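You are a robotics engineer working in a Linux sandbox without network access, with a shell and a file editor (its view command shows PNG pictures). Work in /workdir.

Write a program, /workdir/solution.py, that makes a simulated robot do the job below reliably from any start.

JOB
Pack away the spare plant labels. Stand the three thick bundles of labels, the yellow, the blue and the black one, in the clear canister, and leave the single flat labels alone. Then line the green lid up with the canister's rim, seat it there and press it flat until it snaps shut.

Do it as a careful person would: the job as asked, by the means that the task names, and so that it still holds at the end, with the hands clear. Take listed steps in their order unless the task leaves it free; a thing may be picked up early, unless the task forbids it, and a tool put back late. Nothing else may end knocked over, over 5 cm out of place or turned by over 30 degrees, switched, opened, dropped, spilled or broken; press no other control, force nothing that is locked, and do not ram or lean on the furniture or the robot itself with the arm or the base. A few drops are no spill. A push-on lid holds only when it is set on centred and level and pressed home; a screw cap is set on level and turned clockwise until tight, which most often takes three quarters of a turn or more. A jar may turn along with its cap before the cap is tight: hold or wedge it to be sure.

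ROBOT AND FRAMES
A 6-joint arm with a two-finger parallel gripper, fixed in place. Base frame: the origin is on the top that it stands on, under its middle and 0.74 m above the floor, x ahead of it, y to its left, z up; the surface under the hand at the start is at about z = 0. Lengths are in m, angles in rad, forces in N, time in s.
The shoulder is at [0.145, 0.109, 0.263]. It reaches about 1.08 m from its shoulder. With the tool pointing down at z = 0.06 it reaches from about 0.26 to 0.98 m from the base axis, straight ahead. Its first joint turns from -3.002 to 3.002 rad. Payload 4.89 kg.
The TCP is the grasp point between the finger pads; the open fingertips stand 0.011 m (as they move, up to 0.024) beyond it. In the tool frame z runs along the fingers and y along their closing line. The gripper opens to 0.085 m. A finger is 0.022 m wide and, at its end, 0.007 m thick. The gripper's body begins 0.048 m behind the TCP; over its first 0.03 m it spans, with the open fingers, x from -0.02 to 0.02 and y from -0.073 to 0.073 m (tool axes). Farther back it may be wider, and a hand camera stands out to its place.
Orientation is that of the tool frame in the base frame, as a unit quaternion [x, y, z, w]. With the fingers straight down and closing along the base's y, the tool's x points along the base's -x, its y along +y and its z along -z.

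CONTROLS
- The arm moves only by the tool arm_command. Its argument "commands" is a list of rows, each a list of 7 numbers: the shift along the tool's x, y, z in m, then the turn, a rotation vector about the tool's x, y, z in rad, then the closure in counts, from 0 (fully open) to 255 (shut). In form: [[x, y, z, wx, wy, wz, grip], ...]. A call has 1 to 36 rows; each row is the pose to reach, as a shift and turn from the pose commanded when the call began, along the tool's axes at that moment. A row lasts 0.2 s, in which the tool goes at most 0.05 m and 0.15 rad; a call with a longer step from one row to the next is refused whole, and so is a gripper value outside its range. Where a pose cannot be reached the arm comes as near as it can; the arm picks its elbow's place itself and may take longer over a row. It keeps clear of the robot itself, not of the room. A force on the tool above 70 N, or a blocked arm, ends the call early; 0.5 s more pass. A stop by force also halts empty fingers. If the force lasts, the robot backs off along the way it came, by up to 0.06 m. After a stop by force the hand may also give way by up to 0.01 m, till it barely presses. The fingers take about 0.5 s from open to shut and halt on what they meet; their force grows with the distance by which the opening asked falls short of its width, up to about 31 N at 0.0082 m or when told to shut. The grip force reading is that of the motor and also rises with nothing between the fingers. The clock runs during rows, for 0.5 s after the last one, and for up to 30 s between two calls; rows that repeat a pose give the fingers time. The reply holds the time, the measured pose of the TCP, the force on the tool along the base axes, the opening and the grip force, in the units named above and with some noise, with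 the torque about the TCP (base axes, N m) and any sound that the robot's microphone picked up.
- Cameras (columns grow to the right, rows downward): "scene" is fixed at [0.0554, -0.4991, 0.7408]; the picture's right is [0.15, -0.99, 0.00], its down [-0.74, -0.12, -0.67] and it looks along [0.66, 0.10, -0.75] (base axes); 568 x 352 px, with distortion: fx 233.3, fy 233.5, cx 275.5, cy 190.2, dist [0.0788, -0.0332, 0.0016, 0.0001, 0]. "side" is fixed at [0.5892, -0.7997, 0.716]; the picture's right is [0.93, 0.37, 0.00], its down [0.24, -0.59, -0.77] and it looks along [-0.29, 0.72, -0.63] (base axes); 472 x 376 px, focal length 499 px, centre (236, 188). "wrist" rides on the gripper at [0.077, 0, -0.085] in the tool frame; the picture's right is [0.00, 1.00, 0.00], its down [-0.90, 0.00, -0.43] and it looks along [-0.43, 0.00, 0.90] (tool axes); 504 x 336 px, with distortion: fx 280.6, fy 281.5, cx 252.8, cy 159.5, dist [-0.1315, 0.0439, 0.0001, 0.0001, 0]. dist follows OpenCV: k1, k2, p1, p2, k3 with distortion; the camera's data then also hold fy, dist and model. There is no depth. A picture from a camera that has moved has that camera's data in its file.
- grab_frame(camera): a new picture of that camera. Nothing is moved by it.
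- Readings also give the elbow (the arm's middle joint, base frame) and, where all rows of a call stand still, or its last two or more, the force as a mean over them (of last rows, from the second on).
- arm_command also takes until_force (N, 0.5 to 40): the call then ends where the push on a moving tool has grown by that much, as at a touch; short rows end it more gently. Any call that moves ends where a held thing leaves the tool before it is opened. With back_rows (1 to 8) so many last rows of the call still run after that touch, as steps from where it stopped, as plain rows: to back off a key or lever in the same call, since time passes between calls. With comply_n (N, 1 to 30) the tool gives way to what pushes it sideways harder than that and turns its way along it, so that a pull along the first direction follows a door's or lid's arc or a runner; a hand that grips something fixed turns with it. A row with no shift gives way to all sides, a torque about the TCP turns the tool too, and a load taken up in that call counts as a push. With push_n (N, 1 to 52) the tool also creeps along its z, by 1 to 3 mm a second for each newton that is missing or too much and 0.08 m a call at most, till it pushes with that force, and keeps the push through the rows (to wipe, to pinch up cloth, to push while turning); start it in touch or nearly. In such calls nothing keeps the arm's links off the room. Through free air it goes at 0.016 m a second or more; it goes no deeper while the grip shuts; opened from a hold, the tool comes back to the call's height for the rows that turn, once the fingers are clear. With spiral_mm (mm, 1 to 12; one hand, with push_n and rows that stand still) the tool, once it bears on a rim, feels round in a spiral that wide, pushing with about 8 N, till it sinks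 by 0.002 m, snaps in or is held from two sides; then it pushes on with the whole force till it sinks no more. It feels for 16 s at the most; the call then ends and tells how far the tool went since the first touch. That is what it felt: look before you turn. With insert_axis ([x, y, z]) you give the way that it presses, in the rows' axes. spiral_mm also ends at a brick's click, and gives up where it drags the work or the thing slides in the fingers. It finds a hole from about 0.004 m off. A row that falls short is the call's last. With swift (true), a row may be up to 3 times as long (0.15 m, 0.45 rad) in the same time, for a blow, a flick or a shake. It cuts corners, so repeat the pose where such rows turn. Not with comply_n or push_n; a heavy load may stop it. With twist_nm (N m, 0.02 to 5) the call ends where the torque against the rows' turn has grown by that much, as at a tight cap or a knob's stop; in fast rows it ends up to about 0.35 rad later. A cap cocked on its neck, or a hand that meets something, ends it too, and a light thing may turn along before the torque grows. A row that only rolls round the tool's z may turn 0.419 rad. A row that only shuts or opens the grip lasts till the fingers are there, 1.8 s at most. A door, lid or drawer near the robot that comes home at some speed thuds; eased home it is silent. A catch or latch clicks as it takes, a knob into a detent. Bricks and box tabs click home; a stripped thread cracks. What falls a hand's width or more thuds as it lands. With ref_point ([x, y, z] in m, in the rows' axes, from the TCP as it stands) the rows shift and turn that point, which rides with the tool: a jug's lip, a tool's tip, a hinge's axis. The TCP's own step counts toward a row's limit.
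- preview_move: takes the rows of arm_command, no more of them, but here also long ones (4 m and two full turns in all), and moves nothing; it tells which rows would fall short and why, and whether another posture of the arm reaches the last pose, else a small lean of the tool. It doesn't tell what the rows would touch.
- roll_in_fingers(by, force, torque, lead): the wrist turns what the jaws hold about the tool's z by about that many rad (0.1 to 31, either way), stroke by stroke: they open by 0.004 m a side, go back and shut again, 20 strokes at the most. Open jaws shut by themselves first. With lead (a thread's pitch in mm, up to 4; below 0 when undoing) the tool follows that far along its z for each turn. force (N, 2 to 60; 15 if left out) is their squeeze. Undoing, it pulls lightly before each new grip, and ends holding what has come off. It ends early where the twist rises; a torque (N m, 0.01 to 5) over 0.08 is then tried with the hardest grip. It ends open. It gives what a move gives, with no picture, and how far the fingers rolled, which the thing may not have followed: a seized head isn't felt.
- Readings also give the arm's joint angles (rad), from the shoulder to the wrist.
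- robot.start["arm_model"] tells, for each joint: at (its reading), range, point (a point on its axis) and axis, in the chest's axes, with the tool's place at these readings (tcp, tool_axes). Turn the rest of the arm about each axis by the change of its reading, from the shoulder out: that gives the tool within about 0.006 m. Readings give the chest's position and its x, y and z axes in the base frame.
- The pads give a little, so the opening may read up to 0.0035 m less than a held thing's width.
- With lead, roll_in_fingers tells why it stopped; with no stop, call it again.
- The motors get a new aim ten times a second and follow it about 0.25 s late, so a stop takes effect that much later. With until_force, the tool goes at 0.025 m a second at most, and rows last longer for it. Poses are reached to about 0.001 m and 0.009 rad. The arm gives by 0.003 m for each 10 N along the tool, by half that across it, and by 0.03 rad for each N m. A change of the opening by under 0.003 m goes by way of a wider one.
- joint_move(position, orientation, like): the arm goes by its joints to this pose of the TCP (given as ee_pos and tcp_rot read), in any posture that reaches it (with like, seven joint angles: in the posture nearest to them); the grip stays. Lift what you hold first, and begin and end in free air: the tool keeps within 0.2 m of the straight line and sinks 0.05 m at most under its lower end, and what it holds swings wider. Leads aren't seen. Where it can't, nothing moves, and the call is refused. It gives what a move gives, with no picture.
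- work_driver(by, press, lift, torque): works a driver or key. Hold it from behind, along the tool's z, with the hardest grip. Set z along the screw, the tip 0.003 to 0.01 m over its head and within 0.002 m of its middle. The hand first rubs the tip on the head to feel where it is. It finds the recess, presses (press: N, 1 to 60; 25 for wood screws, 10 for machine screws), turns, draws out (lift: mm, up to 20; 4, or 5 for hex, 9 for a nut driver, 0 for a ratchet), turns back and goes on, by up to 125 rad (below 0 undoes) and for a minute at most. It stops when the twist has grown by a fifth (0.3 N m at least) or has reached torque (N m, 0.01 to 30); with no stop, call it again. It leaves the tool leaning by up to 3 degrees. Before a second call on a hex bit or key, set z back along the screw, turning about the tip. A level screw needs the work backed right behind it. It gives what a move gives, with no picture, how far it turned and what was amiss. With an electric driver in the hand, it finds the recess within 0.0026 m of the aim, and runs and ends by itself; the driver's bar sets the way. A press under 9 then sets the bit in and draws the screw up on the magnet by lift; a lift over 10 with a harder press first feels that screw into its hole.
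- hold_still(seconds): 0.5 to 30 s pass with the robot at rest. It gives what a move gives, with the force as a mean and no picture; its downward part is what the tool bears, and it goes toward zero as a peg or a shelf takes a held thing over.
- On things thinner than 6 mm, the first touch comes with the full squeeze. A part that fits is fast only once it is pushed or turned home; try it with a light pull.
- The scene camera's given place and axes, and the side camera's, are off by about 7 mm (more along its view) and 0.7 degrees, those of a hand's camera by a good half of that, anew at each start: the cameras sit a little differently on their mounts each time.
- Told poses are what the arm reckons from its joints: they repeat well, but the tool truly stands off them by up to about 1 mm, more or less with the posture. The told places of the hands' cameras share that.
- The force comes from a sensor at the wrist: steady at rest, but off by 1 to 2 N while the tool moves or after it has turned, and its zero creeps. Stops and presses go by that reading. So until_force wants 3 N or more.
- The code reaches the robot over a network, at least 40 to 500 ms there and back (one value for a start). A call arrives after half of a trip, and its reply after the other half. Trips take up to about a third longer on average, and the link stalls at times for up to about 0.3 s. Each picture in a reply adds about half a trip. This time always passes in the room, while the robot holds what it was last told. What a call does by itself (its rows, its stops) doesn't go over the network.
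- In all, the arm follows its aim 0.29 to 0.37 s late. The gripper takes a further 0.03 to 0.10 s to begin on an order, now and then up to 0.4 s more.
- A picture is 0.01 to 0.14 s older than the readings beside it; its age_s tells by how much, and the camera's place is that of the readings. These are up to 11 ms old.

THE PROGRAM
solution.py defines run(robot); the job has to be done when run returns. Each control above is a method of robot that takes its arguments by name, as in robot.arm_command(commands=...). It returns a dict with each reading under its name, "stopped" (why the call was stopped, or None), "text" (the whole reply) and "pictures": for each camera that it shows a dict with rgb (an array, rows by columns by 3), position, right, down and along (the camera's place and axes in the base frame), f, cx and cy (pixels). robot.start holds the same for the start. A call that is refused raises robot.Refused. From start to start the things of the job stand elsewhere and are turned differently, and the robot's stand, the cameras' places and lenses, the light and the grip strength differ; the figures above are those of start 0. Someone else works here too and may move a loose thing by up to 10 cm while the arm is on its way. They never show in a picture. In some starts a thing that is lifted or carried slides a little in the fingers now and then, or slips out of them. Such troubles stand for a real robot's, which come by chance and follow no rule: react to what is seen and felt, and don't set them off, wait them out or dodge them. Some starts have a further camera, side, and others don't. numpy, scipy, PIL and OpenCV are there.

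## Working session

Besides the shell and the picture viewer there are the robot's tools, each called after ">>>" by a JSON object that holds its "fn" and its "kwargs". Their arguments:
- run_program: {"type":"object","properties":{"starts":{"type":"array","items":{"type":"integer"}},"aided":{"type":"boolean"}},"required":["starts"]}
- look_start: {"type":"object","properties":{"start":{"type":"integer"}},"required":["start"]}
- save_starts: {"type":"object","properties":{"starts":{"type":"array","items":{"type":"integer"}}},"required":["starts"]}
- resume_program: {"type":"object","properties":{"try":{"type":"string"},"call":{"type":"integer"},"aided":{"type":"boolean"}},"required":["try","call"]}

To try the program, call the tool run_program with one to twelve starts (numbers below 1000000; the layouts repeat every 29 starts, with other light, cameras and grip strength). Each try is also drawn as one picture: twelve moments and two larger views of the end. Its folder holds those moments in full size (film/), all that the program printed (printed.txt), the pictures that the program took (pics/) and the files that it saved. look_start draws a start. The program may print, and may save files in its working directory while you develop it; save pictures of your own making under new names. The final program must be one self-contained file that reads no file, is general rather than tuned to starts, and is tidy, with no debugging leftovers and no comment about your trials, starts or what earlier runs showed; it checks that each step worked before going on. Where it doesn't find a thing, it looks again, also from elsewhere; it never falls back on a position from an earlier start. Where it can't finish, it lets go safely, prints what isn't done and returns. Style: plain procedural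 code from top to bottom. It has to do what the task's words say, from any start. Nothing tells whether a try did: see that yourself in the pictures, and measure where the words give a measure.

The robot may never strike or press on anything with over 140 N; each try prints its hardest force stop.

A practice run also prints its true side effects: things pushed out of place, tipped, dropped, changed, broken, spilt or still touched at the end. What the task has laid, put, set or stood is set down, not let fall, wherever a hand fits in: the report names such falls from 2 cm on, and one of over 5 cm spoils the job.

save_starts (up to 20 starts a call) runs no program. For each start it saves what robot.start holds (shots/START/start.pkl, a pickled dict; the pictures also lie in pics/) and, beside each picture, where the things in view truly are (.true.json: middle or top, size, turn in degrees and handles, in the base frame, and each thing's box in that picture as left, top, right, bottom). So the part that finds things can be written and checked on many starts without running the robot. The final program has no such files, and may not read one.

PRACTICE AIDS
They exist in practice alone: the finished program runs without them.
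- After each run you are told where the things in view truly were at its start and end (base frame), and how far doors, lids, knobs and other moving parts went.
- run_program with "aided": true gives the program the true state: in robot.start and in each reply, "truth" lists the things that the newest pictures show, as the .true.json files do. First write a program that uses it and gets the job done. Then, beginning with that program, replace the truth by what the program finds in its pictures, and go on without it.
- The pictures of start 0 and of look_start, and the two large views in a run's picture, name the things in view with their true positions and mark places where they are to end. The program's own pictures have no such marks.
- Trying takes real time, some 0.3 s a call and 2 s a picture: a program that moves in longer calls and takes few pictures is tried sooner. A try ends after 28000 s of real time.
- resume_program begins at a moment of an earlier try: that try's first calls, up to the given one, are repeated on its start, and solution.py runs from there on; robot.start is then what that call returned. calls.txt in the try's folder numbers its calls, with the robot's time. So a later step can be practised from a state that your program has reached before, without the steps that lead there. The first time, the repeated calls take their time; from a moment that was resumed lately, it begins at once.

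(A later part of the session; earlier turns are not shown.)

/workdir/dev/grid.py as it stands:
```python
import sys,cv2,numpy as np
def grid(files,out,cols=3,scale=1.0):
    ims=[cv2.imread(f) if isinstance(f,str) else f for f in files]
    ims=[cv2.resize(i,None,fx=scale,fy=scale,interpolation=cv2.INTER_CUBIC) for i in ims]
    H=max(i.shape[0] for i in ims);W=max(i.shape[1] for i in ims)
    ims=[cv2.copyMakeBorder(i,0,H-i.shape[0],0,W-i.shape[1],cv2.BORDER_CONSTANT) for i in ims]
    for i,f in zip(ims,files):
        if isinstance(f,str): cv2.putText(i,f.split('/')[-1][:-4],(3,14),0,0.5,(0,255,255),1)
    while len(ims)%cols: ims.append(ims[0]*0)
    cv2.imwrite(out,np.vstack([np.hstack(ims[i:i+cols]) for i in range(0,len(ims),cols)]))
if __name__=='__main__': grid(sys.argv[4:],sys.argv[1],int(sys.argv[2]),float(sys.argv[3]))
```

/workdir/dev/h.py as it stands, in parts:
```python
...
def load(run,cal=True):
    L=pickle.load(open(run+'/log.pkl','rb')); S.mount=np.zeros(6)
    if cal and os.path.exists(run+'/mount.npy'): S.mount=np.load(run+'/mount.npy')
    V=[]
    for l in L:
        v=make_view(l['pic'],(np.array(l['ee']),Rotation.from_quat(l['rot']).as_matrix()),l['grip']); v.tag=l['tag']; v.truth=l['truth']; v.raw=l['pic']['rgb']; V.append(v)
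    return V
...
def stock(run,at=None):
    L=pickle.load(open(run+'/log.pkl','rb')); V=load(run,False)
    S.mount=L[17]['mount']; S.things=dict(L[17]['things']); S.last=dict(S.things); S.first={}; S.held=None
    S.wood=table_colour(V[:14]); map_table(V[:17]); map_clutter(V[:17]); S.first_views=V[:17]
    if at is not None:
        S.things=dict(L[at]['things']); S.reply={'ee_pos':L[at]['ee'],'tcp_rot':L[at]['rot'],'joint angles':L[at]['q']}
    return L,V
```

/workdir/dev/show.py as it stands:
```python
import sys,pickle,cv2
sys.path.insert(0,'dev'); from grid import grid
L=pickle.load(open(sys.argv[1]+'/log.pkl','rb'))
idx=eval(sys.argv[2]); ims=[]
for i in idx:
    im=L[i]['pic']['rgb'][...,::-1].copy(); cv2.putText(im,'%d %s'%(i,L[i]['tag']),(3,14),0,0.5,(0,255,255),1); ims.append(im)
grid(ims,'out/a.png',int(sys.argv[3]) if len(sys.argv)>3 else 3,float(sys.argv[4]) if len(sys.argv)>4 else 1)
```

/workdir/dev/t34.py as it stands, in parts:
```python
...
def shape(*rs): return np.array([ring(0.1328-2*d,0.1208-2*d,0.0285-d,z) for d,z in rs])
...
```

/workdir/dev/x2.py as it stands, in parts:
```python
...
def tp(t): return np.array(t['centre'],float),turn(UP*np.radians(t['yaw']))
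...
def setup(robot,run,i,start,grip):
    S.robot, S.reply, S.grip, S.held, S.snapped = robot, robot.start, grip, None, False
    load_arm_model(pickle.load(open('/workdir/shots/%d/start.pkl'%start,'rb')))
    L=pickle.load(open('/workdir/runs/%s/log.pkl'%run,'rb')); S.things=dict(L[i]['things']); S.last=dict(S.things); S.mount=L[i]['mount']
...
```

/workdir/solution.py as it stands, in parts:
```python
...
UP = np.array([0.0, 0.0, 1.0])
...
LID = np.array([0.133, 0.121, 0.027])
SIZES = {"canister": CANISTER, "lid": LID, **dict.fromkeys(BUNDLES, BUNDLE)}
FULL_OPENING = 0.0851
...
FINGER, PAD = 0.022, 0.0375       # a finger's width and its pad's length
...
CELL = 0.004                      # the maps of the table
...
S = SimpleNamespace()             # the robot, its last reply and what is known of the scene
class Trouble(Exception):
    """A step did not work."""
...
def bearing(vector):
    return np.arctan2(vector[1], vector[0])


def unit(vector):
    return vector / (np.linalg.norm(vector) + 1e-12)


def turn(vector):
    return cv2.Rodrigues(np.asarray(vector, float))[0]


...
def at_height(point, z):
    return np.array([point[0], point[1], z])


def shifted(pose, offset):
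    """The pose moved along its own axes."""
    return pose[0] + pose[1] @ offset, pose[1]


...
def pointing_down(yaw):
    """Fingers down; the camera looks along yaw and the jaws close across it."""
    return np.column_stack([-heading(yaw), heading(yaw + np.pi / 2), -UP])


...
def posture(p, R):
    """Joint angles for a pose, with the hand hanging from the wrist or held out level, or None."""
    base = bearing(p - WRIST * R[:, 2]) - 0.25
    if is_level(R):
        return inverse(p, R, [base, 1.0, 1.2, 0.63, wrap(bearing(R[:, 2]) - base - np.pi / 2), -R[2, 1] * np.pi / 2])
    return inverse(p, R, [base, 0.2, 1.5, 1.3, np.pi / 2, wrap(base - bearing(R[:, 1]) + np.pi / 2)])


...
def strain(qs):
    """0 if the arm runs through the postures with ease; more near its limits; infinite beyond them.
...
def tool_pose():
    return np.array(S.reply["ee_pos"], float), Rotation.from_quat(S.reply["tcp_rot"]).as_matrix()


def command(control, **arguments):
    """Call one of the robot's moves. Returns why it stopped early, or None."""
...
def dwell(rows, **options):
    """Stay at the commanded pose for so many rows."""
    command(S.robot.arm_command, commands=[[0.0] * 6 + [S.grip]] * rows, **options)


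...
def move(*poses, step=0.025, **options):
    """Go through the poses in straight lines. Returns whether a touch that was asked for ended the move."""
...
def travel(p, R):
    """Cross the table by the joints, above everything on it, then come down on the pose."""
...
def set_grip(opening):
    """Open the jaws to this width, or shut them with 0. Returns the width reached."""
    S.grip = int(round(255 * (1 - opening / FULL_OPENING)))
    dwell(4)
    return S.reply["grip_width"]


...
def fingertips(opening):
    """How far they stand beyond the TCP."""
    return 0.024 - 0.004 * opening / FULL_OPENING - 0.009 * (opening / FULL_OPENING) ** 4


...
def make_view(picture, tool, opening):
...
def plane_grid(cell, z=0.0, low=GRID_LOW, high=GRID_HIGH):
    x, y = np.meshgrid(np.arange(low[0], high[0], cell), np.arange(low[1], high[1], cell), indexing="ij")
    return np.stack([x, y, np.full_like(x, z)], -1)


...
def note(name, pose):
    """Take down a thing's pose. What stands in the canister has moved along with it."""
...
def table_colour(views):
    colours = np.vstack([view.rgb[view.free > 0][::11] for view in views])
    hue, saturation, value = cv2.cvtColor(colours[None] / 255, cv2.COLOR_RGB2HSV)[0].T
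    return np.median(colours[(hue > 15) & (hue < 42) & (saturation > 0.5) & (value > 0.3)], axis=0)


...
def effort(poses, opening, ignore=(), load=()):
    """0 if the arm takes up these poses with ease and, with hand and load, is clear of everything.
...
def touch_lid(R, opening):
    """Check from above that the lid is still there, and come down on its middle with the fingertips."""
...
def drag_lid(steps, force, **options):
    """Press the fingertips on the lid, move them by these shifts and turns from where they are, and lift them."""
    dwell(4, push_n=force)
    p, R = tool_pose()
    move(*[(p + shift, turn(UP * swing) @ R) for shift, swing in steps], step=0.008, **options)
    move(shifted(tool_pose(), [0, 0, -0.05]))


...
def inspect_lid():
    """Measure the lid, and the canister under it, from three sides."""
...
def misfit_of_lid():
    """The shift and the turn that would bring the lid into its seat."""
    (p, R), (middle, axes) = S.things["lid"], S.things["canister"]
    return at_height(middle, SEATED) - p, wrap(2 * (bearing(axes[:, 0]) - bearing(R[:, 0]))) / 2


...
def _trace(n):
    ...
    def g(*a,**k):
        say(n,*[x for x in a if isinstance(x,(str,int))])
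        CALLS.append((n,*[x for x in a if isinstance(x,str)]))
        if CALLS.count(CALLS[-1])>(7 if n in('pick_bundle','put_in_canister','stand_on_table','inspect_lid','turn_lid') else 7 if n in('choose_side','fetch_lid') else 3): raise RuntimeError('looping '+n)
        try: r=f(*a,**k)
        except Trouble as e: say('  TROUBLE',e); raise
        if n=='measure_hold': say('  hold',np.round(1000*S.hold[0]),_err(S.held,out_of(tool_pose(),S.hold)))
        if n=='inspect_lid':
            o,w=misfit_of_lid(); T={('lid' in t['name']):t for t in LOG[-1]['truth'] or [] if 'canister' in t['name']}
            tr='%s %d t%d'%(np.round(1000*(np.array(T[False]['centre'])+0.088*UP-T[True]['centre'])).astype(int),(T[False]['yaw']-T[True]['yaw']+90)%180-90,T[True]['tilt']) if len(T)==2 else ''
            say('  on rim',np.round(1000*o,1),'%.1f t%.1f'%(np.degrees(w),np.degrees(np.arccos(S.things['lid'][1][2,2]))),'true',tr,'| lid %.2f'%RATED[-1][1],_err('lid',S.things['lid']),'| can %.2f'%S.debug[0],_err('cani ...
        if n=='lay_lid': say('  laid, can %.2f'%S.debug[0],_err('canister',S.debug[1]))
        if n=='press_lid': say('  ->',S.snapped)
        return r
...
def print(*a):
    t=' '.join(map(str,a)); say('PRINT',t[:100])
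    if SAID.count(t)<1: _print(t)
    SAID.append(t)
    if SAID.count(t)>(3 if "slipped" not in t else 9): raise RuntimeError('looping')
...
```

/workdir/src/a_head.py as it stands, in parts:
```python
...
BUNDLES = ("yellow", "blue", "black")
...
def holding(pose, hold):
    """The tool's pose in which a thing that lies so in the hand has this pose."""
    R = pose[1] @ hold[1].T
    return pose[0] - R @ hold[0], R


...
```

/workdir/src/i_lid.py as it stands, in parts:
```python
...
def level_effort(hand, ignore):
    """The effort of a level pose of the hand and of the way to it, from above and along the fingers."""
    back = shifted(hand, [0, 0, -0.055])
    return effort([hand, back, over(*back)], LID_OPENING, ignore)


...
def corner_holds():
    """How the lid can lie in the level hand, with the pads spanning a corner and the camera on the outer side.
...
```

```bash
cd /workdir && cat dev/x2.py; echo ------; cat dev/x3.py; cat dev/mk.sh; cat dev/ed.py; cat dev/sum.py; nproc
```

```text
import pickle
np.set_printoptions(suppress=True,precision=1)
def tp(t): return np.array(t['centre'],float),turn(UP*np.radians(t['yaw']))
def tell(tag,cam='scene'):
    r=S.robot.grab_frame(camera=cam); T={('lid' in t['name']):t for t in r['truth'] if 'canister' in t['name']}
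    if False in T: S.C=T[False]
    if True in T: S.L=T[True]
    c=tp(S.C)
    print(tag,len(T),'can',S.C['centre'],S.C['yaw'],S.C['tilt'],'| lid',1000*c[1].T@(np.array(S.L['centre'])-at_height(c[0],0.18)),round((S.L['yaw']-S.C['yaw']+90)%180-90,1),S.L['tilt'],'F',np.array(S.reply['wrist_force']),S.reply.get('heard'))
def setup(robot,run,i,start,grip):
    S.robot, S.reply, S.grip, S.held, S.snapped = robot, robot.start, grip, None, False
    load_arm_model(pickle.load(open('/workdir/shots/%d/start.pkl'%start,'rb')))
    L=pickle.load(open('/workdir/runs/%s/log.pkl'%run,'rb')); S.things=dict(L[i]['things']); S.last=dict(S.things); S.mount=L[i]['mount']
def lay(robot):
    p,R=tool_pose(); lid=S.things['lid']
    q=min((turn(UP*k*np.pi/2) for k in range(4)),key=lambda Q:-(lid[1]@Q)[:,0]@R[:,2]); half=np.abs(LID@q)/2
    phi=np.radians(20); mid=np.array([0.0143-half[0],half[1]-0.0143,0])
    hold=out_of((lid[0],lid[1]@q),(mid+(0.01875-TIP)*heading(phi),turn(UP*phi)@LEVEL))
    move(shifted((p,R),[0,0,-0.02]),shifted(hold,[0,0,-0.06])); move(hold,step=0.006); take('lid',0.02,0.031); print(S.reply['grip_width'])
    c=S.things['canister']; Rc=c[1] if c[1][:,0]@heading(0.4)>0 else c[1]*[-1,-1,1]
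    goal=out_of((at_height(c[0],0.184+0.0135),Rc),(np.array([0,0.009,0]),turn(-UP*phi)@q.T))
    R=goal[1]@S.hold[1].T; p=goal[0]-R@S.hold[0]
    travel(p+0.03*UP,R); tell('above')
    l=tp(S.L); l=(l[0],l[1] if l[1][:,0]@goal[1][:,0]>0 else l[1]*[-1,-1,1]); S.hold=within(tool_pose(),l)
    R=goal[1]@S.hold[1].T; p=goal[0]-R@S.hold[0]; move((p+0.02*UP,R)); tell('above')
    print(move((p-0.006*UP,R),step=0.003,until_force=3),1000*(tool_pose()[0]-p)); tell('touch')
    release(0.04); tell('released')
    move(shifted(tool_pose(),[0,0,-0.07]),step=0.007); tell('backed')
    set_grip(FULL_OPENING)
    travel(at_height(goal[0],0.33),pointing_down(bearing(goal[0]))); tell('top','wrist')
------
def state():
    r=S.robot.grab_frame(camera='wrist'); T={('lid' in t['name']):t for t in r['truth'] if 'canister' in t['name']}
    return T[True],T.get(False)
def run(robot):
    setup(robot,'062_start3',37,3,0); set_grip(FULL_OPENING)
    l,c=state(); R0=pointing_down(np.radians(l['yaw'])+np.pi*(abs(wrap(np.radians(l['yaw'])-bearing(l['centre'])))>1.6)); sw=0.35*np.sign(wrap(2*np.radians(c['yaw']-l['yaw'])))
    travel(at_height(l['centre'],0.34),R0); R=R0
    for force,bal in ((9,0),(9,1),(16,0),(16,1),(25,0),(25,1),(5,1),(5,0)):
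        l,c=state(); p=np.array(l['centre'])
        move((at_height(p,0.235),R)); dwell(3); t0=np.array(S.reply['wrist_torque']); f0=np.array(S.reply['wrist_force'])
        move((at_height(p,0.21),R),step=0.004,until_force=4); dwell(5,push_n=force); dwell(3)
        tq=lambda:'%.2f'%((np.array(S.reply['wrist_torque'])-t0)@tool_pose()[1][:,0])
        out=[tq()]
        for _ in range(2*bal):
            a=0.04*float(tq()); command(robot.arm_command,commands=[[0,0,0,a,0,0,S.grip]]*4); out.append(tq())
        q,Q=tool_pose(); F=S.reply['wrist_force'][2]-f0[2]
        move((q,turn(UP*sw)@Q),step=0.008); out.append(tq()); F2=S.reply['wrist_force'][2]-f0[2]
        R=turn(UP*sw)@R; move((at_height(p,0.30),R)); l2,c2=state()
        print(force,bal,'F %.1f %.1f'%(F,F2),out,'turned',(l2['yaw']-l['yaw']+90)%180-90,'shift',1000*(np.array(l2['centre'])-p),'can',c2 and (c2['centre'],c2['yaw'])); sw=-sw
cd /workdir; cat src/*.py dev/dbg.py > solution.py; python3 -c "import ast;ast.parse(open('solution.py').read())"; cat src/*.py | wc -l
def sub(f,a,b):
    f='/workdir/src/'+[x for x in __import__('os').listdir('/workdir/src') if x.startswith(f)][0] if '/' not in f else f
    s=open(f).read(); assert s.count(a)==1,(f,a,s.count(a)); open(f,'w').write(s.replace(a,b))

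def cut(f,a,b,new):
    f='/workdir/src/'+[x for x in __import__('os').listdir('/workdir/src') if x.startswith(f)][0]
    s=open(f).read(); i=s.index(a); j=s.index(b,i) if b else len(s); open(f,'w').write(s[:i]+new+s[j:])
import sys,glob,re
pat=sys.argv[2] if len(sys.argv)>2 else r'TROUBLE|LOST|False|laid|hold|on rim|->|stand_on|slide_lid|search \w+ [34] '
for d in sorted(glob.glob('/workdir/runs/%s_*'%sys.argv[1]),key=lambda r:int(r.split('start')[1])):
    print('==',d.split('/')[-1]); last=None
    for l in open(d+'/trace.txt'):
        l=l.rstrip()
        if re.search(pat,l) and l!=last and 'choose_side' not in l and 'measure_hold' not in l: print(re.sub(r' +',' ',l)[:170])
        last=l
2
```

```bash
cd /workdir && python3 dev/show.py runs/066_start0 "[42,43,44,46,47,48]" 3 1
```

```text
(no output)
```

View /workdir/out/a.png

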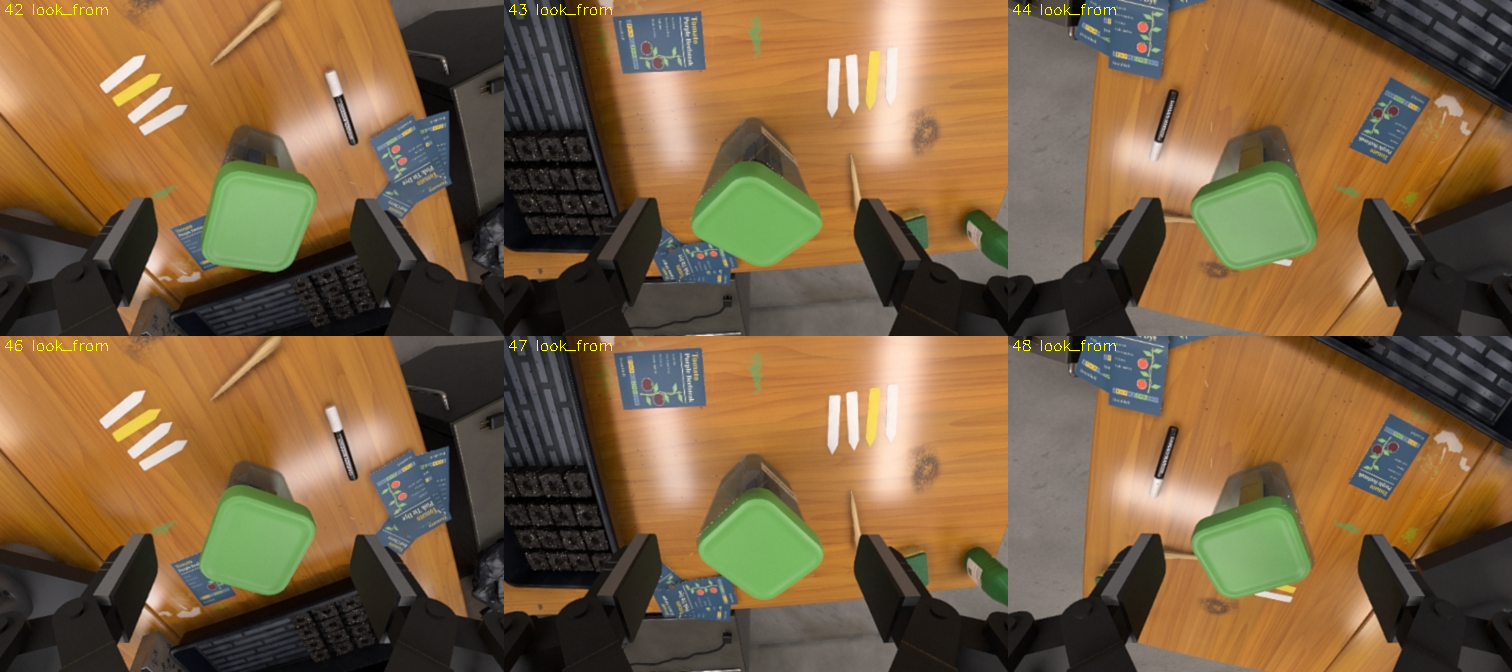

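```bash
cd /workdir && cat > dev/x3.py <<'E'
def tell(tag,cam='scene'):
    r=S.robot.grab_frame(camera=cam); T={('lid' in t['name']):t for t in r['truth'] if 'canister' in t['name']}
    if False in T: S.C=T[False]
    if True in T: S.L=T[True]
    c=tp(S.C); R=tool_pose()[1]
    print(tag,len(T),'can',S.C['centre'][:2],S.C['yaw'],'| lid',1000*(np.array(S.L['centre'])-at_height(c[0],0.18)),round((S.L['yaw']-S.C['yaw']+90)%180-90,1),'t',S.L['tilt'],'F',np.array(S.reply['wrist_force'])-S.f0,'T',10*(np.array(S.reply['wrist_torque'])-S.t0)@R,S.reply.get('heard') or '')
def run(robot):
    setup(robot,'066_start0',41,0,0)
    p,R=S.things['lid'][0],tool_pose()[1]; shift,swing=misfit_of_lid(); shift=at_height(shift,0); print(shift*1000,np.degrees(swing),R[:,1])
    p = p + (LID[2] / 2 + fingertips(FULL_OPENING)) * UP
    move((p + 0.018 * UP, R)); dwell(3); S.f0=np.array(S.reply['wrist_force']); S.t0=np.array(S.reply['wrist_torque'])
    move((p - 0.012 * UP, R), step=0.004, until_force=5)
    dwell(4,push_n=18); dwell(3); tell('pressed')
    z=R[:,2]; w=np.sign(swing)
    def step(sh,a):
        R=tool_pose()[1]
        command(robot.arm_command,commands=[[*map(float,R.T@sh),*map(float,R.T@UP*a),0]]*3)
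    step(shift,0); tell('shifted')
    done=0
    for a in [4,4,2,2,2,2,2,2,2,3,3]:
        step(np.zeros(3),np.radians(a)*w); done+=a; tell(done)
E
cat src/*.py dev/x2.py dev/x3.py > solution.py
```

```text
(no output)
```

>>> {"fn": "resume_program", "kwargs": {"try": "066_start0", "call": 210, "aided": true}}

```text
start 0: the program ran to its end; ended at 466 s after 30 calls; force stops 0; side effects: none; picture: runs/067_start0/film.png
truly, at the start (base frame, m): bundle of plant labels middle [0.588, -0.18, 0.069], turned -57.0 degrees; label canister middle [0.363, -0.44, 0.092], turned 174.0 degrees; bundle of plant labels middle [0.224, -0.248, 0.069], turned 169.0 degrees; bundle of plant labels middle [0.479, -0.091, 0.069], turned 156.0 degrees
truly, at the end (base frame, m): bundle of plant labels middle [0.363, -0.47, 0.073], turned -95.0 degrees; label canister middle [0.363, -0.44, 0.092], turned 176.0 degrees; bundle of plant labels middle [0.365, -0.411, 0.073], turned -94.0 degrees; bundle of plant labels middle [0.363, -0.44, 0.073], turned 86.0 degrees; canister lid middle [0.363, -0.44, 0.18], turned 175.0 degrees; garden marker middle [0.487, -0.567, 0.009], turned 131.0 degrees; plant label middle [0.392, -0.272, 0.001], turned 133.0 degrees; marker cap middle [0.528, -0.532, 0.01], turned 131.0 degrees; plant label middle [0.413, -0.246, 0.001], turned 140.0 degrees; wooden dibber middle [0.56, -0.373, 0.007], turned -141.0 degrees; plant label middle [0.433, -0.22, 0.001], turned 133.0 degrees; seed packet middle [0.129, -0.395, 0.001], turned -49.0 degrees; plant label middle [0.454, -0.194, 0.001], turned 138.0 degrees; seed packet middle [0.441, -0.715, 0.02], turned 140.0 degrees; soil block middle [0.115, -0.618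, 0.026], turned 131.0 degrees; soil block middle [0.154, -0.663, 0.026], turned 130.0 degrees
[-2.6  0.9  0. ] 17.02221310619326 [ 0.9 -0.4 -0. ]
pressed 2 can [0.364, -0.44] 174.0 | lid [ 2. -2. 17.] -16.0 t 0 F [-3.2  0.2 13.9] T [-1.4  4.1  0.3] 
shifted 2 can [0.363, -0.44] 174.0 | lid [ 3. -2. 17.] -16.0 t 0 F [ 1.1 -1.3 13.3] T [-1.9  3.6  0.5] 
4 2 can [0.363, -0.44] 175.0 | lid [ 2. -1. 17.] -14.0 t 0 F [-2.4 -0.5 13. ] T [-1.8  2.5  3.6] 
8 2 can [0.363, -0.44] 175.0 | lid [ 2. -2. 17.] -10.0 t 0 F [-3.3 -1.  14.3] T [-2.3  3.9  3.7] 
10 2 can [0.363, -0.44] 175.0 | lid [ 2. -1. 17.] -8.0 t 0 F [-2.6 -0.5 11.5] T [-2.2  4.3  3.5] 
12 2 can [0.363, -0.44] 175.0 | lid [ 2. -1. 17.] -6.0 t 0 F [-2.9 -3.5 10.9] T [-2.6  4.5  3.4] 
14 2 can [0.363, -0.44] 175.0 | lid [ 2. -1. 17.] -4.0 t 0 F [-0.3 -2.8  9.9] T [-2.5  3.6  2.4] 
16 2 can [0.363, -0.44] 176.0 | lid [ 2. -2. 17.] -3.0 t 1 F [-3.3 -1.  11. ] T [-2.2  4.5  1.6] 
18 2 can [0.363, -0.44] 176.0 | lid [ 3. -2. 17.] -1.0 t 0 F [-1.8 -1.5 11.2] T [-1.9  4.4  2.4] 
20 2 can [0.363, -0.44] 176.0 | lid [0. 0. 0.] -1.0 t 0 F [-2.6 -1.9 -5.5] T [-3.9  3.2  0.5] 
22 2 can [0.363, -0.44] 176.0 | lid [0. 0. 0.] -1.0 t 0 F [-2.  -1.7 -6.2] T [-3.2  2.6  0.4] 
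25 2 can [0.363, -0.44] 176.0 | lid [0. 0. 0.] -1.0 t 0 F [-3.  -1.2 -5.8] T [-4.4  1.8  0.4] 
28 2 can [0.363, -0.44] 176.0 | lid [0. 0. 0.] -1.0 t 0 F [-2.5 -1.5 -7.1] T [-4.2  2.2  0.4]
```

```bash
cd /workdir && cat >> dev/x2.py <<'E'
def setup2(robot,run,i,start,grip):
    setup(robot,run,i,start,grip)
    L=pickle.load(open('/workdir/runs/%s/log.pkl'%run,'rb'))
    S.wood=table_colour([make_view(l['pic'],(np.array(l['ee']),Rotation.from_quat(l['rot']).as_matrix()),l['grip']) for l in L[:14]])
    S.table=np.ones(plane_grid(CELL).shape[:2],np.uint8); S.first={}
def truth():
    r=S.robot.grab_frame(camera='scene'); T={('lid' in t['name']):t for t in r['truth'] if 'canister' in t['name']}
    if len(T)<2: return 'n/a'
    C,L=T[False],T[True]
    return 'true %s %d t%d can %s %d'%(np.round(1000*(at_height(C['centre'],0.18)-L['centre'])).astype(int),(C['yaw']-L['yaw']+90)%180-90,L['tilt'],C['centre'][:2],C['yaw'])
def report(tag=''):
    inspect_lid(); o,w=misfit_of_lid(); print(tag,1000*o,'%.1f t%.1f'%(np.degrees(w),np.degrees(np.arccos(S.things['lid'][1][2,2]))),truth()); return o,w
def fingers_on(swing):
    p,axes=S.things['lid']; options=[]
    for yaw in bearing(axes[:, 0]) + np.arange(4) * np.pi / 2:
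        qs = [posture(p + 0.03 * UP, pointing_down(yaw + angle)) for angle in (0, swing)]
        if strain(qs) < np.inf: options.append((strain(qs) + 0.1 * abs(qs[0][5]), pointing_down(yaw)))
    touch_lid(min(options, key=first)[1], FULL_OPENING)
E
cat > dev/x3.py <<'E'
def run(robot):
    setup2(robot,'066_start0',41,0,0)
    o,w=report()
    for k,(goal,away,force) in enumerate([((0,0),0.2,18),((2,2),0.2,18),((0,0),0.2,18),((-2,1),0.35,18),((0,0),0.35,18),((1,-2),0.35,25),((0,0),0.35,25),((2,1),0.2,12),((0,0),0.2,12)]):
        shift=at_height(o,0)-np.r_[goal,0]/1000; s=np.sign(w)
        fingers_on(0); drag_lid([(shift,w-s*(0.24+away)),(shift,w-0.24*s)],force); note('lid',(S.things['lid'][0]+shift,S.things['lid'][1]))
        o2,w=report('cmd %s %s %s ->'%(1000*shift[:2],away,force)); print('     moved',1000*(o-o2)[:2]); o=o2
E
cat src/*.py dev/x2.py dev/x3.py > solution.py
```

```text
(no output)
```

>>> {"fn": "resume_program", "kwargs": {"try": "066_start0", "call": 210, "aided": true}}

```text
start 0: the program ran to its end; ended at 860 s after 249 calls; force stops 0; side effects: none; picture: runs/068_start0/film.png
truly, at the start (base frame, m): bundle of plant labels middle [0.588, -0.18, 0.069], turned -57.0 degrees; label canister middle [0.363, -0.44, 0.092], turned 174.0 degrees; bundle of plant labels middle [0.224, -0.248, 0.069], turned 169.0 degrees; bundle of plant labels middle [0.479, -0.091, 0.069], turned 156.0 degrees
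truly, at the end (base frame, m): bundle of plant labels middle [0.36, -0.47, 0.073], turned -103.0 degrees; label canister middle [0.365, -0.44, 0.092], turned 168.0 degrees; bundle of plant labels middle [0.371, -0.412, 0.073], turned -102.0 degrees; bundle of plant labels middle [0.365, -0.44, 0.073], turned 78.0 degrees; canister lid middle [0.364, -0.442, 0.198], turned 154.0 degrees; soil block middle [0.154, -0.663, 0.026], turned 130.0 degrees; soil block middle [0.189, -0.703, 0.026], turned 132.0 degrees; soil block middle [0.225, -0.744, 0.026], turned 131.0 degrees; soil block middle [0.115, -0.618, 0.026], turned 131.0 degrees; garden marker middle [0.487, -0.567, 0.009], turned 131.0 degrees; soil block middle [0.153, -0.735, 0.026], turned 131.0 degrees; soil block middle [0.117, -0.694, 0.026], turned 132.0 degrees; seed packet middle [0.441, -0.715, 0.02], turned 140.0 degrees; soil block middle [0.188, -0.775, 0.026], turned 132.0 degrees; seed packet middle [0.382, -0.758, 0.003], turned 79.0 degrees; marker cap middle [0.528, -0.532, 0.01], turned 131.0 degrees
 [ -2.6   0.9 -17.5] 17.1 t1.4 true [ -2   1 -18] 16 t0 can [0.364, -0.44] 174
cmd [-2.6  0.9] 0.2 18 -> [ -1.7   1.1 -17.5] 14.0 t1.5 true [ -1   2 -18] 14 t0 can [0.364, -0.44] 175
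     moved [-0.9 -0.2]
cmd [-3.7 -0.9] 0.2 18 -> [ -0.    2.4 -17.7] 14.7 t1.5 true [  0   3 -18] 15 t0 can [0.364, -0.44] 175
     moved [-1.7 -1.3]
cmd [-0.   2.4] 0.2 18 -> [  0.6   1.3 -17.5] 6.6 t1.4 true [  0   2 -18] 6 t0 can [0.364, -0.439] 167
     moved [-0.6  1.1]
cmd [2.6 0.3] 0.35 18 -> [ -3.5   2.6 -17.4] 15.5 t1.5 true [ -3   3 -18] 15 t0 can [0.365, -0.439] 167
     moved [ 4.1 -1.3]
cmd [-3.5  2.6] 0.35 18 -> [  0.6   1.8 -17.5] 15.7 t1.7 true [  1   2 -18] 15 t0 can [0.365, -0.439] 167
     moved [-4.2  0.8]
cmd [-0.4  3.8] 0.35 25 -> [  0.8  -0.4 -17.5] 14.7 t1.5 true [  1   0 -18] 14 t0 can [0.365, -0.44] 167
     moved [-0.2  2.2]
cmd [ 0.8 -0.4] 0.35 25 -> [  0.1   0.1 -17.6] 15.0 t1.4 true [  0   0 -18] 15 t0 can [0.365, -0.44] 168
     moved [ 0.7 -0.5]
cmd [-1.9 -0.9] 0.2 12 -> [  1.6   2.1 -17.5] 15.2 t1.5 true [  2   2 -18] 15 t0 can [0.365, -0.44] 168
     moved [-1.6 -1.9]
cmd [1.6 2.1] 0.2 12 -> [  0.4   1.8 -17.7] 13.8 t1.6 true [  1   2 -18] 14 t0 can [0.365, -0.44] 168
     moved [1.2 0.3]
```

```bash
cd /workdir && cat >> dev/x2.py <<'E'
def nudge_lid():
    p, (middle, walls) = S.things["lid"][0], S.things["canister"]
    offset = (p - middle) @ walls
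    k = np.argmax(np.abs(offset[:2]))
    out = walls[:, k] * np.sign(offset[k])
    flush = at_height(middle, 0.198) + out * (LID[k] / 2 + FINGER / 2 - 0.002)
    R = min((pointing_down(bearing(sign * out)) for sign in (1, -1)),
            key=lambda R: effort([(flush + 0.02 * out, R)], 0.05, SIZES))
    set_grip(0.05)
    travel(flush + 0.02 * out, R)
    print('nudge',out,move((flush, R), step=0.002, until_force=8), 1000*(tool_pose()[0]-flush), truth())
    move((flush + 0.015 * out, R), step=0.005)
E
cat > dev/x3.py <<'E'
def run(robot):
    setup2(robot,'066_start0',45,0,0)
    S.heights=np.zeros(S.table.shape); S.wide_heights=S.heights
    for k in range(3):
        o,w=report()
        if abs(S.things['lid'][1][2,2])>0.997: break
        nudge_lid(); note('lid',(at_height(S.things['canister'][0],0.183),S.things['canister'][1]))
E
cat src/*.py dev/x2.py dev/x3.py > solution.py
```

```text
(no output)
```

>>> {"fn": "resume_program", "kwargs": {"try": "066_start0", "call": 229, "aided": true}}

```text
start 0: the program ran to its end; ended at 581 s after 63 calls; force stops 0; side effects: none; picture: runs/069_start0/film.png
truly, at the start (base frame, m): bundle of plant labels middle [0.588, -0.18, 0.069], turned -57.0 degrees; label canister middle [0.363, -0.44, 0.092], turned 174.0 degrees; bundle of plant labels middle [0.224, -0.248, 0.069], turned 169.0 degrees; bundle of plant labels middle [0.479, -0.091, 0.069], turned 156.0 degrees
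truly, at the end (base frame, m): bundle of plant labels middle [0.336, -0.465, 0.073], turned -102.0 degrees; label canister middle [0.34, -0.436, 0.092], turned 168.0 degrees; bundle of plant labels middle [0.346, -0.408, 0.073], turned -102.0 degrees; bundle of plant labels middle [0.34, -0.436, 0.073], turned 78.0 degrees; canister lid middle [0.345, -0.44, 0.194], turned 173.0 degrees; marker cap middle [0.528, -0.532, 0.01], turned 131.0 degrees; garden marker middle [0.487, -0.567, 0.009], turned 131.0 degrees; wooden dibber middle [0.56, -0.373, 0.007], turned -141.0 degrees; plant label middle [0.392, -0.272, 0.001], turned 133.0 degrees; plant label middle [0.413, -0.246, 0.001], turned 140.0 degrees; plant label middle [0.433, -0.22, 0.001], turned 133.0 degrees; seed packet middle [0.441, -0.715, 0.02], turned 140.0 degrees; plant label middle [0.454, -0.194, 0.001], turned 138.0 degrees; sponge middle [0.739, -0.371, 0.016]; seed packet middle [0.461, -0.758, 0.001], turned 123.0 degrees; seed packet middle [0.424, -0.764, 0.005], turned 141.0 degrees
 [ -5.    4.4 -13.7] -5.5 t7.6 true [ -5   5 -14] -5 t8 can [0.364, -0.44] 175
nudge [ 1.  -0.1  0. ] False [ 0.8 -1.2  0.7] true [ -5   4 -14] -6 t8 can [0.356, -0.44] 172
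 [ -5.    4.2 -12.5] -5.0 t6.6 true [ -5   4 -14] -5 t8 can [0.356, -0.44] 172
nudge [ 1.  -0.1  0. ] False [ 0.4 -0.4  0. ] true [ -5   4 -14] -5 t8 can [0.348, -0.438] 170
 [ -5.1   4.1 -12.3] -4.9 t6.6 true [ -5   4 -14] -5 t8 can [0.348, -0.438] 170
nudge [ 1.  -0.2 -0. ] False [ 0.4 -0.3  0.2] true [ -5   4 -14] -5 t8 can [0.34, -0.436] 168
```

```bash
cd /workdir && cat >> dev/x2.py <<'E'
def touch_at(offset, R, opening):
    p = S.things["lid"][0]
    set_grip(opening)
    travel(p + 0.1 * UP, R)
    p = p + offset + (LID[2] / 2 + fingertips(opening)) * UP
    move((p + 0.018 * UP, R))
    if not move((p - 0.012 * UP, R), step=0.004, until_force=5):
        raise Trouble("the fingertips did not meet the lid")
def right_lid():
    (p, axes), (shift, swing) = S.things["lid"], misfit_of_lid()
    high = -unit(at_height(axes[:, 2], 0)); print('high',high,100*axes[:,2])
    R = min((pointing_down(bearing(sign * high)) for sign in (1, -1)), key=lambda R: strain([posture(p + 0.03 * UP, R)]))
    touch_at(0.035 * high + 0.005*UP, R, 0.05); print('touch',truth())
    dwell(4, push_n=10); print('pressed',truth())
    q, R = tool_pose()
    goal = p + at_height(shift, 0) + 0.002 * high + turn(UP * swing) @ (q - p)
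    move((goal, turn(UP * swing) @ R), step=0.002); print('dragged',truth())
    move(shifted(tool_pose(), [0, 0, -0.05]))
E
cat > dev/x3.py <<'E'
def run(robot):
    setup2(robot,'066_start0',45,0,0)
    S.heights=np.zeros(S.table.shape); S.wide_heights=S.heights
    for k in range(3):
        o,w=report()
        if abs(S.things['lid'][1][2,2])>0.997: break
        right_lid(); note('lid',(at_height(S.things['canister'][0],0.183),S.things['canister'][1]))
E
cat src/*.py dev/x2.py dev/x3.py > solution.py
```

```text
(no output)
```

>>> {"fn": "resume_program", "kwargs": {"try": "066_start0", "call": 229, "aided": true}}

```text
start 0: the program ran to its end; ended at 537 s after 42 calls; force stops 0; side effects: none; picture: runs/070_start0/film.png
truly, at the start (base frame, m): bundle of plant labels middle [0.588, -0.18, 0.069], turned -57.0 degrees; label canister middle [0.363, -0.44, 0.092], turned 174.0 degrees; bundle of plant labels middle [0.224, -0.248, 0.069], turned 169.0 degrees; bundle of plant labels middle [0.479, -0.091, 0.069], turned 156.0 degrees
truly, at the end (base frame, m): bundle of plant labels middle [0.363, -0.47, 0.073], turned -96.0 degrees; label canister middle [0.364, -0.44, 0.092], turned 175.0 degrees; bundle of plant labels middle [0.366, -0.411, 0.073], turned -95.0 degrees; bundle of plant labels middle [0.364, -0.44, 0.073], turned 85.0 degrees; canister lid middle [0.375, -0.441, 0.178], turned 175.0 degrees; soil block middle [0.154, -0.663, 0.026], turned 130.0 degrees; soil block middle [0.189, -0.703, 0.026], turned 132.0 degrees; soil block middle [0.225, -0.744, 0.026], turned 131.0 degrees; soil block middle [0.115, -0.618, 0.026], turned 131.0 degrees; garden marker middle [0.487, -0.567, 0.009],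 turned 131.0 degrees; soil block middle [0.117, -0.694, 0.026], turned 132.0 degrees; soil block middle [0.153, -0.735, 0.026], turned 131.0 degrees; seed packet middle [0.441, -0.715, 0.02], turned 140.0 degrees; soil block middle [0.188, -0.775, 0.026], turned 132.0 degrees; soil block middle [0.078, -0.649, 0.026], turned 131.0 degrees; seed packet middle [0.382, -0.758, 0.003], turned 79.0 degrees
 [ -5.    4.3 -13.8] -5.5 t7.6 true [ -5   5 -14] -5 t8 can [0.364, -0.44] 175
high [-0.8  0.5 -0. ] [11.1 -7.3 99.1]
touch true [ -6   4 -13] -5 t7 can [0.364, -0.44] 175
pressed true [-11   1   2] 0 t0 can [0.364, -0.44] 175
dragged true [-11   1   2] 0 t0 can [0.364, -0.44] 175
 [-11.7   0.8   1.8] 0.2 t1.0 true [-11   1   2] 0 t0 can [0.364, -0.44] 175
```

```bash
cd /workdir && cat > dev/x3.py <<'E'
def lever(depth,inset,slide):
    (p,axes), (middle, walls) = S.things["lid"], S.things["canister"]
    offset = (p - middle) @ walls
    k = np.argmax(np.abs(offset[:2]))
    out = walls[:, k] * np.sign(offset[k])
    top = at_height(p, 0.178 + LID[2]/2 + fingertips(0.05)) + out * (LID[k] / 2 + FINGER / 2 - inset)
    R = min((pointing_down(bearing(sign * out)) for sign in (1, -1)), key=lambda R: effort([(top, R)], 0.05, SIZES))
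    set_grip(0.05)
    travel(top + 0.01 * UP, R)
    for d in depth:
        move((top - d*UP, R), step=0.002); print('down',d,1000*(tool_pose()[0]-top),truth())
    for s in slide:
        move((top - d*UP - s*out, R), step=0.002); print('in',s,1000*(tool_pose()[0]-top),truth())
    move(shifted(tool_pose(), [0, 0, -0.03]),step=0.003); print('up',truth())
def run(robot):
    setup2(robot,'066_start0',49,0,0)
    S.heights=np.zeros(S.table.shape); S.wide_heights=S.heights
    o,w=report()
    lever((0,0.001,0.002,0.003,0.004),0.005,(0.003,0.006,0.009,0.012))
E
cat src/*.py dev/x2.py dev/x3.py > solution.py
```

```text
(no output)
```

>>> {"fn": "resume_program", "kwargs": {"try": "066_start0", "call": 254, "aided": true}}

```text
start 0: the program ran to its end; ended at 564 s after 38 calls; force stops 0; side effects: none; picture: runs/071_start0/film.png
truly, at the start (base frame, m): bundle of plant labels middle [0.588, -0.18, 0.069], turned -57.0 degrees; label canister middle [0.363, -0.44, 0.092], turned 174.0 degrees; bundle of plant labels middle [0.224, -0.248, 0.069], turned 169.0 degrees; bundle of plant labels middle [0.479, -0.091, 0.069], turned 156.0 degrees
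truly, at the end (base frame, m): bundle of plant labels middle [0.351, -0.469, 0.073], turned -96.0 degrees; label canister middle [0.351, -0.439, 0.092], turned 175.0 degrees; bundle of plant labels middle [0.354, -0.411, 0.073], turned -95.0 degrees; bundle of plant labels middle [0.352, -0.439, 0.073], turned 85.0 degrees; canister lid middle [0.363, -0.44, 0.178], turned 174.0 degrees; marker cap middle [0.528, -0.532, 0.01], turned 131.0 degrees; garden marker middle [0.487, -0.567, 0.009], turned 131.0 degrees; wooden dibber middle [0.56, -0.373, 0.007], turned -141.0 degrees; plant label middle [0.392, -0.272, 0.001], turned 133.0 degrees; plant label middle [0.413, -0.246, 0.001], turned 140.0 degrees; plant label middle [0.433, -0.22, 0.001], turned 133.0 degrees; plant label middle [0.454, -0.194, 0.001], turned 138.0 degrees; seed packet middle [0.441, -0.715, 0.02], turned 140.0 degrees; sponge middle [0.739, -0.371, 0.016]; seed packet middle [0.424, -0.764, 0.005], turned 141.0 degrees; seed packet middle [0.461, -0.758, 0.001], turned 123.0 degrees
 [-10.3   1.    2.3] -0.3 t1.2 true [-10   1   2] 0 t0 can [0.363, -0.44] 175
down 0 [ 0.3 -0.   0.3] true [-10   1   2] 0 t0 can [0.363, -0.44] 175
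down 0.001 [ 0.8 -0.  -0.7] true [-10   1  -2] 0 t4 can [0.363, -0.44] 175
down 0.002 [ 0.3 -0.3 -1. ] true [-9  1 -3] 0 t5 can [0.363, -0.44] 175
down 0.003 [-0.1  0.1 -0.8] true [-9  1 -3] 0 t6 can [0.363, -0.44] 175
down 0.004 [-0.7  0.7 -7.1] true [-17   1 -28] 0 t36 can [0.36, -0.44] 174
in 0.003 [-3.   0.7 -4.3] true [-14   1 -20] 0 t25 can [0.358, -0.44] 174
in 0.006 [-5.9  0.2 -3.9] true [-12   1 -20] 0 t24 can [0.357, -0.44] 174
in 0.009 [-8.7  0.8 -3.6] true [-12   2 -21] 1 t25 can [0.355, -0.439] 175
in 0.012 [-12.2   0.9  -4.4] true [-14   2 -26] 0 t31 can [0.351, -0.439] 175
up true [-12   1   2] 1 t0 can [0.351, -0.439] 175
```

```bash
cd /workdir && cat dev/h.py; echo -----; cat dev/t31.py
```

```text
import pickle,glob,sys,time,os
sys.path.insert(0,'/workdir/dev')
for f in sorted(glob.glob('/workdir/src/*.py')): exec(compile(open(f).read(),f,'exec'))
from grid import grid as montage
RUNS=sorted(glob.glob('/workdir/runs/018_*')+glob.glob('/workdir/runs/025_*'),key=lambda r:int(r.split('start')[1]))
def load(run,cal=True):
    L=pickle.load(open(run+'/log.pkl','rb')); S.mount=np.zeros(6)
    if cal and os.path.exists(run+'/mount.npy'): S.mount=np.load(run+'/mount.npy')
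    V=[]
    for l in L:
        v=make_view(l['pic'],(np.array(l['ee']),Rotation.from_quat(l['rot']).as_matrix()),l['grip']); v.tag=l['tag']; v.truth=l['truth']; v.raw=l['pic']['rgb']; V.append(v)
    return V
def truths(V,name):
    out=[]
    for v in V:
        for t in v.truth or []:
            if name in t['name'] and all(np.linalg.norm(np.array(t['centre'])-o['centre'])>0.01 for o in out): out.append(t)
    return out
def bgr(v): return np.ascontiguousarray(v.raw[...,::-1])
np.set_printoptions(suppress=True,linewidth=200)
def tpose(t): return np.array(t['centre'],float),turn(UP*np.radians(t['yaw']))
def yaw_of(pose): return np.degrees(bearing(pose[1][:,0]))
def err(pose,t,per=180): return np.r_[(pose[0]-t['centre'])*1000,(yaw_of(pose)-t["yaw"]+per/2)%per-per/2]
def draw(v,items,k=2):
    im=cv2.resize(bgr(v),None,fx=k,fy=k,interpolation=cv2.INTER_CUBIC)
    for shape,pose in items:
        for p in project(v,edge_points(v,shape,pose,5)[0]):
            cv2.circle(im,(int((p[0]+.5)*k),int((p[1]+.5)*k)),0,(255,0,255),1)
    return im
S.mount=np.zeros(6); S.tried=[]; S.last={}; S.first={}; S.snapped=False
load_arm_model(pickle.load(open('/workdir/shots/1/start.pkl','rb')))
def stock(run,at=None):
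    L=pickle.load(open(run+'/log.pkl','rb')); V=load(run,False)
    S.mount=L[17]['mount']; S.things=dict(L[17]['things']); S.last=dict(S.things); S.first={}; S.held=None
    S.wood=table_colour(V[:14]); map_table(V[:17]); map_clutter(V[:17]); S.first_views=V[:17]
    if at is not None:
        S.things=dict(L[at]['things']); S.reply={'ee_pos':L[at]['ee'],'tcp_rot':L[at]['rot'],'joint angles':L[at]['q']}
    return L,V
-----
exec(open('/workdir/dev/h.py').read())
seen={}
for r in sorted(glob.glob('runs/04[2-9]_*/log.pkl')): seen[int(r.split('start')[1].split('/')[0])%29]=r[:-8]
def one(item):
    s,r=item
    try: L,V=stock(r)
    except Exception as e: return '%d skip'%s
    for b in BUNDLES: S.things.pop(b,None)
    t=time.time(); holds=list(corner_holds()); cs=np.round([c for c,h in holds],1); holds=[h for h in holds if h[0]<10]
    cost,goal,out=min(edge_places(holds),key=first); t=time.time()-t
    d=np.linalg.norm(goal[0]-S.things['lid'][0]); S.things['lid']=lid=goal
    hands = [(cost, holding((lid[0], lid[1] * [sign, sign, 1]), hold)) for cost, hold in holds for sign in (1, -1)]
    c, h = min(((cost + edge_effort(hand, 0.006), hand) for cost, hand in hands), key=first)
    S.hold=within(h,S.things.pop('lid')); l=best_laying(S.hold)[1]
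    lid=out_of(l,S.hold); can=S.things['canister']
    return ' '.join(map(str,(s,cs,'edge %.1f d %.2f c %.1f a %d'%(cost,d,edge_effort(h,0.006),np.degrees(wrap(bearing(h[1][:,2])-bearing(-out)))),np.round(posture(*h)[[0,2,4]],1),'| lay %.1f off %.0f th %d'%(level_effort(l,SIZES),1000*np.linalg.norm((lid[0]-can[0])[:2]),np.degrees(wrap(2*(bearing(lid[1][:,0])-bearing(can[1][:,0])))/2)),np.round(posture(*l)[[0,2,4]],1),'%.1fs'%t)))
import multiprocessing as mp
with mp.Pool(4) as P: print('\n'.join(P.map(one,sorted(seen.items()))))
```

```bash
cd /workdir && cat > dev/t36.py <<'E'
exec(open('/workdir/dev/h.py').read())
seen={}
for r in sorted(glob.glob('runs/04[2-9]_*/log.pkl')): seen[int(r.split('start')[1].split('/')[0])%29]=r[:-8]
def one(item):
    s,r=item
    try: L,V=stock(r)
    except Exception as e: return '%d skip'%s
    for b in BUNDLES: S.things.pop(b,None)
    holds=[h for h in corner_holds() if h[0]<10]; c,R=S.things['canister']; res=[]
    for d in (0.04,):
      for out in (R[:,0],-R[:,0],R[:,1],-R[:,1]):
        lid=S.things['lid']=at_height(c,0.178)+d*out,R
        hands = [(cost, holding((lid[0], lid[1] * [sign, sign, 1]), hold)) for cost, hold in holds for sign in (1, -1)]
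        res.append(min(min(cost + level_effort(hand, ['lid']) for cost, hand in hands),99))
    return '%d %s'%(s,np.round(res))
import multiprocessing as mp
with mp.Pool(2) as P: print(' | '.join(P.map(one,sorted(seen.items()))))
E
python3 dev/t36.py
```

```text
3 [1. 3. 2. 2.] | 5 [32.  2.  2.  2.] | 6 [ 2. 26. 26.  2.] | 7 [ 1.  1. 26.  2.] | 8 [2. 1. 1. 1.] | 9 [36. 99. 99. 35.] | 10 [ 2.  7.  7. 32.] | 11 [4. 2. 2. 2.] | 12 [ 2.  6.  2. 30.] | 13 [ 4.  3.  3. 34.] | 14 [ 5.  1. 33. 32.] | 15 [2. 2. 2. 4.] | 16 [32.  3.  2.  3.] | 17 [3. 2. 2. 4.] | 18 [ 2. 33.  2.  5.] | 19 [ 5. 35. 36.  5.] | 20 [ 1. 10.  3.  2.] | 21 [ 3.  5.  2. 33.]
```

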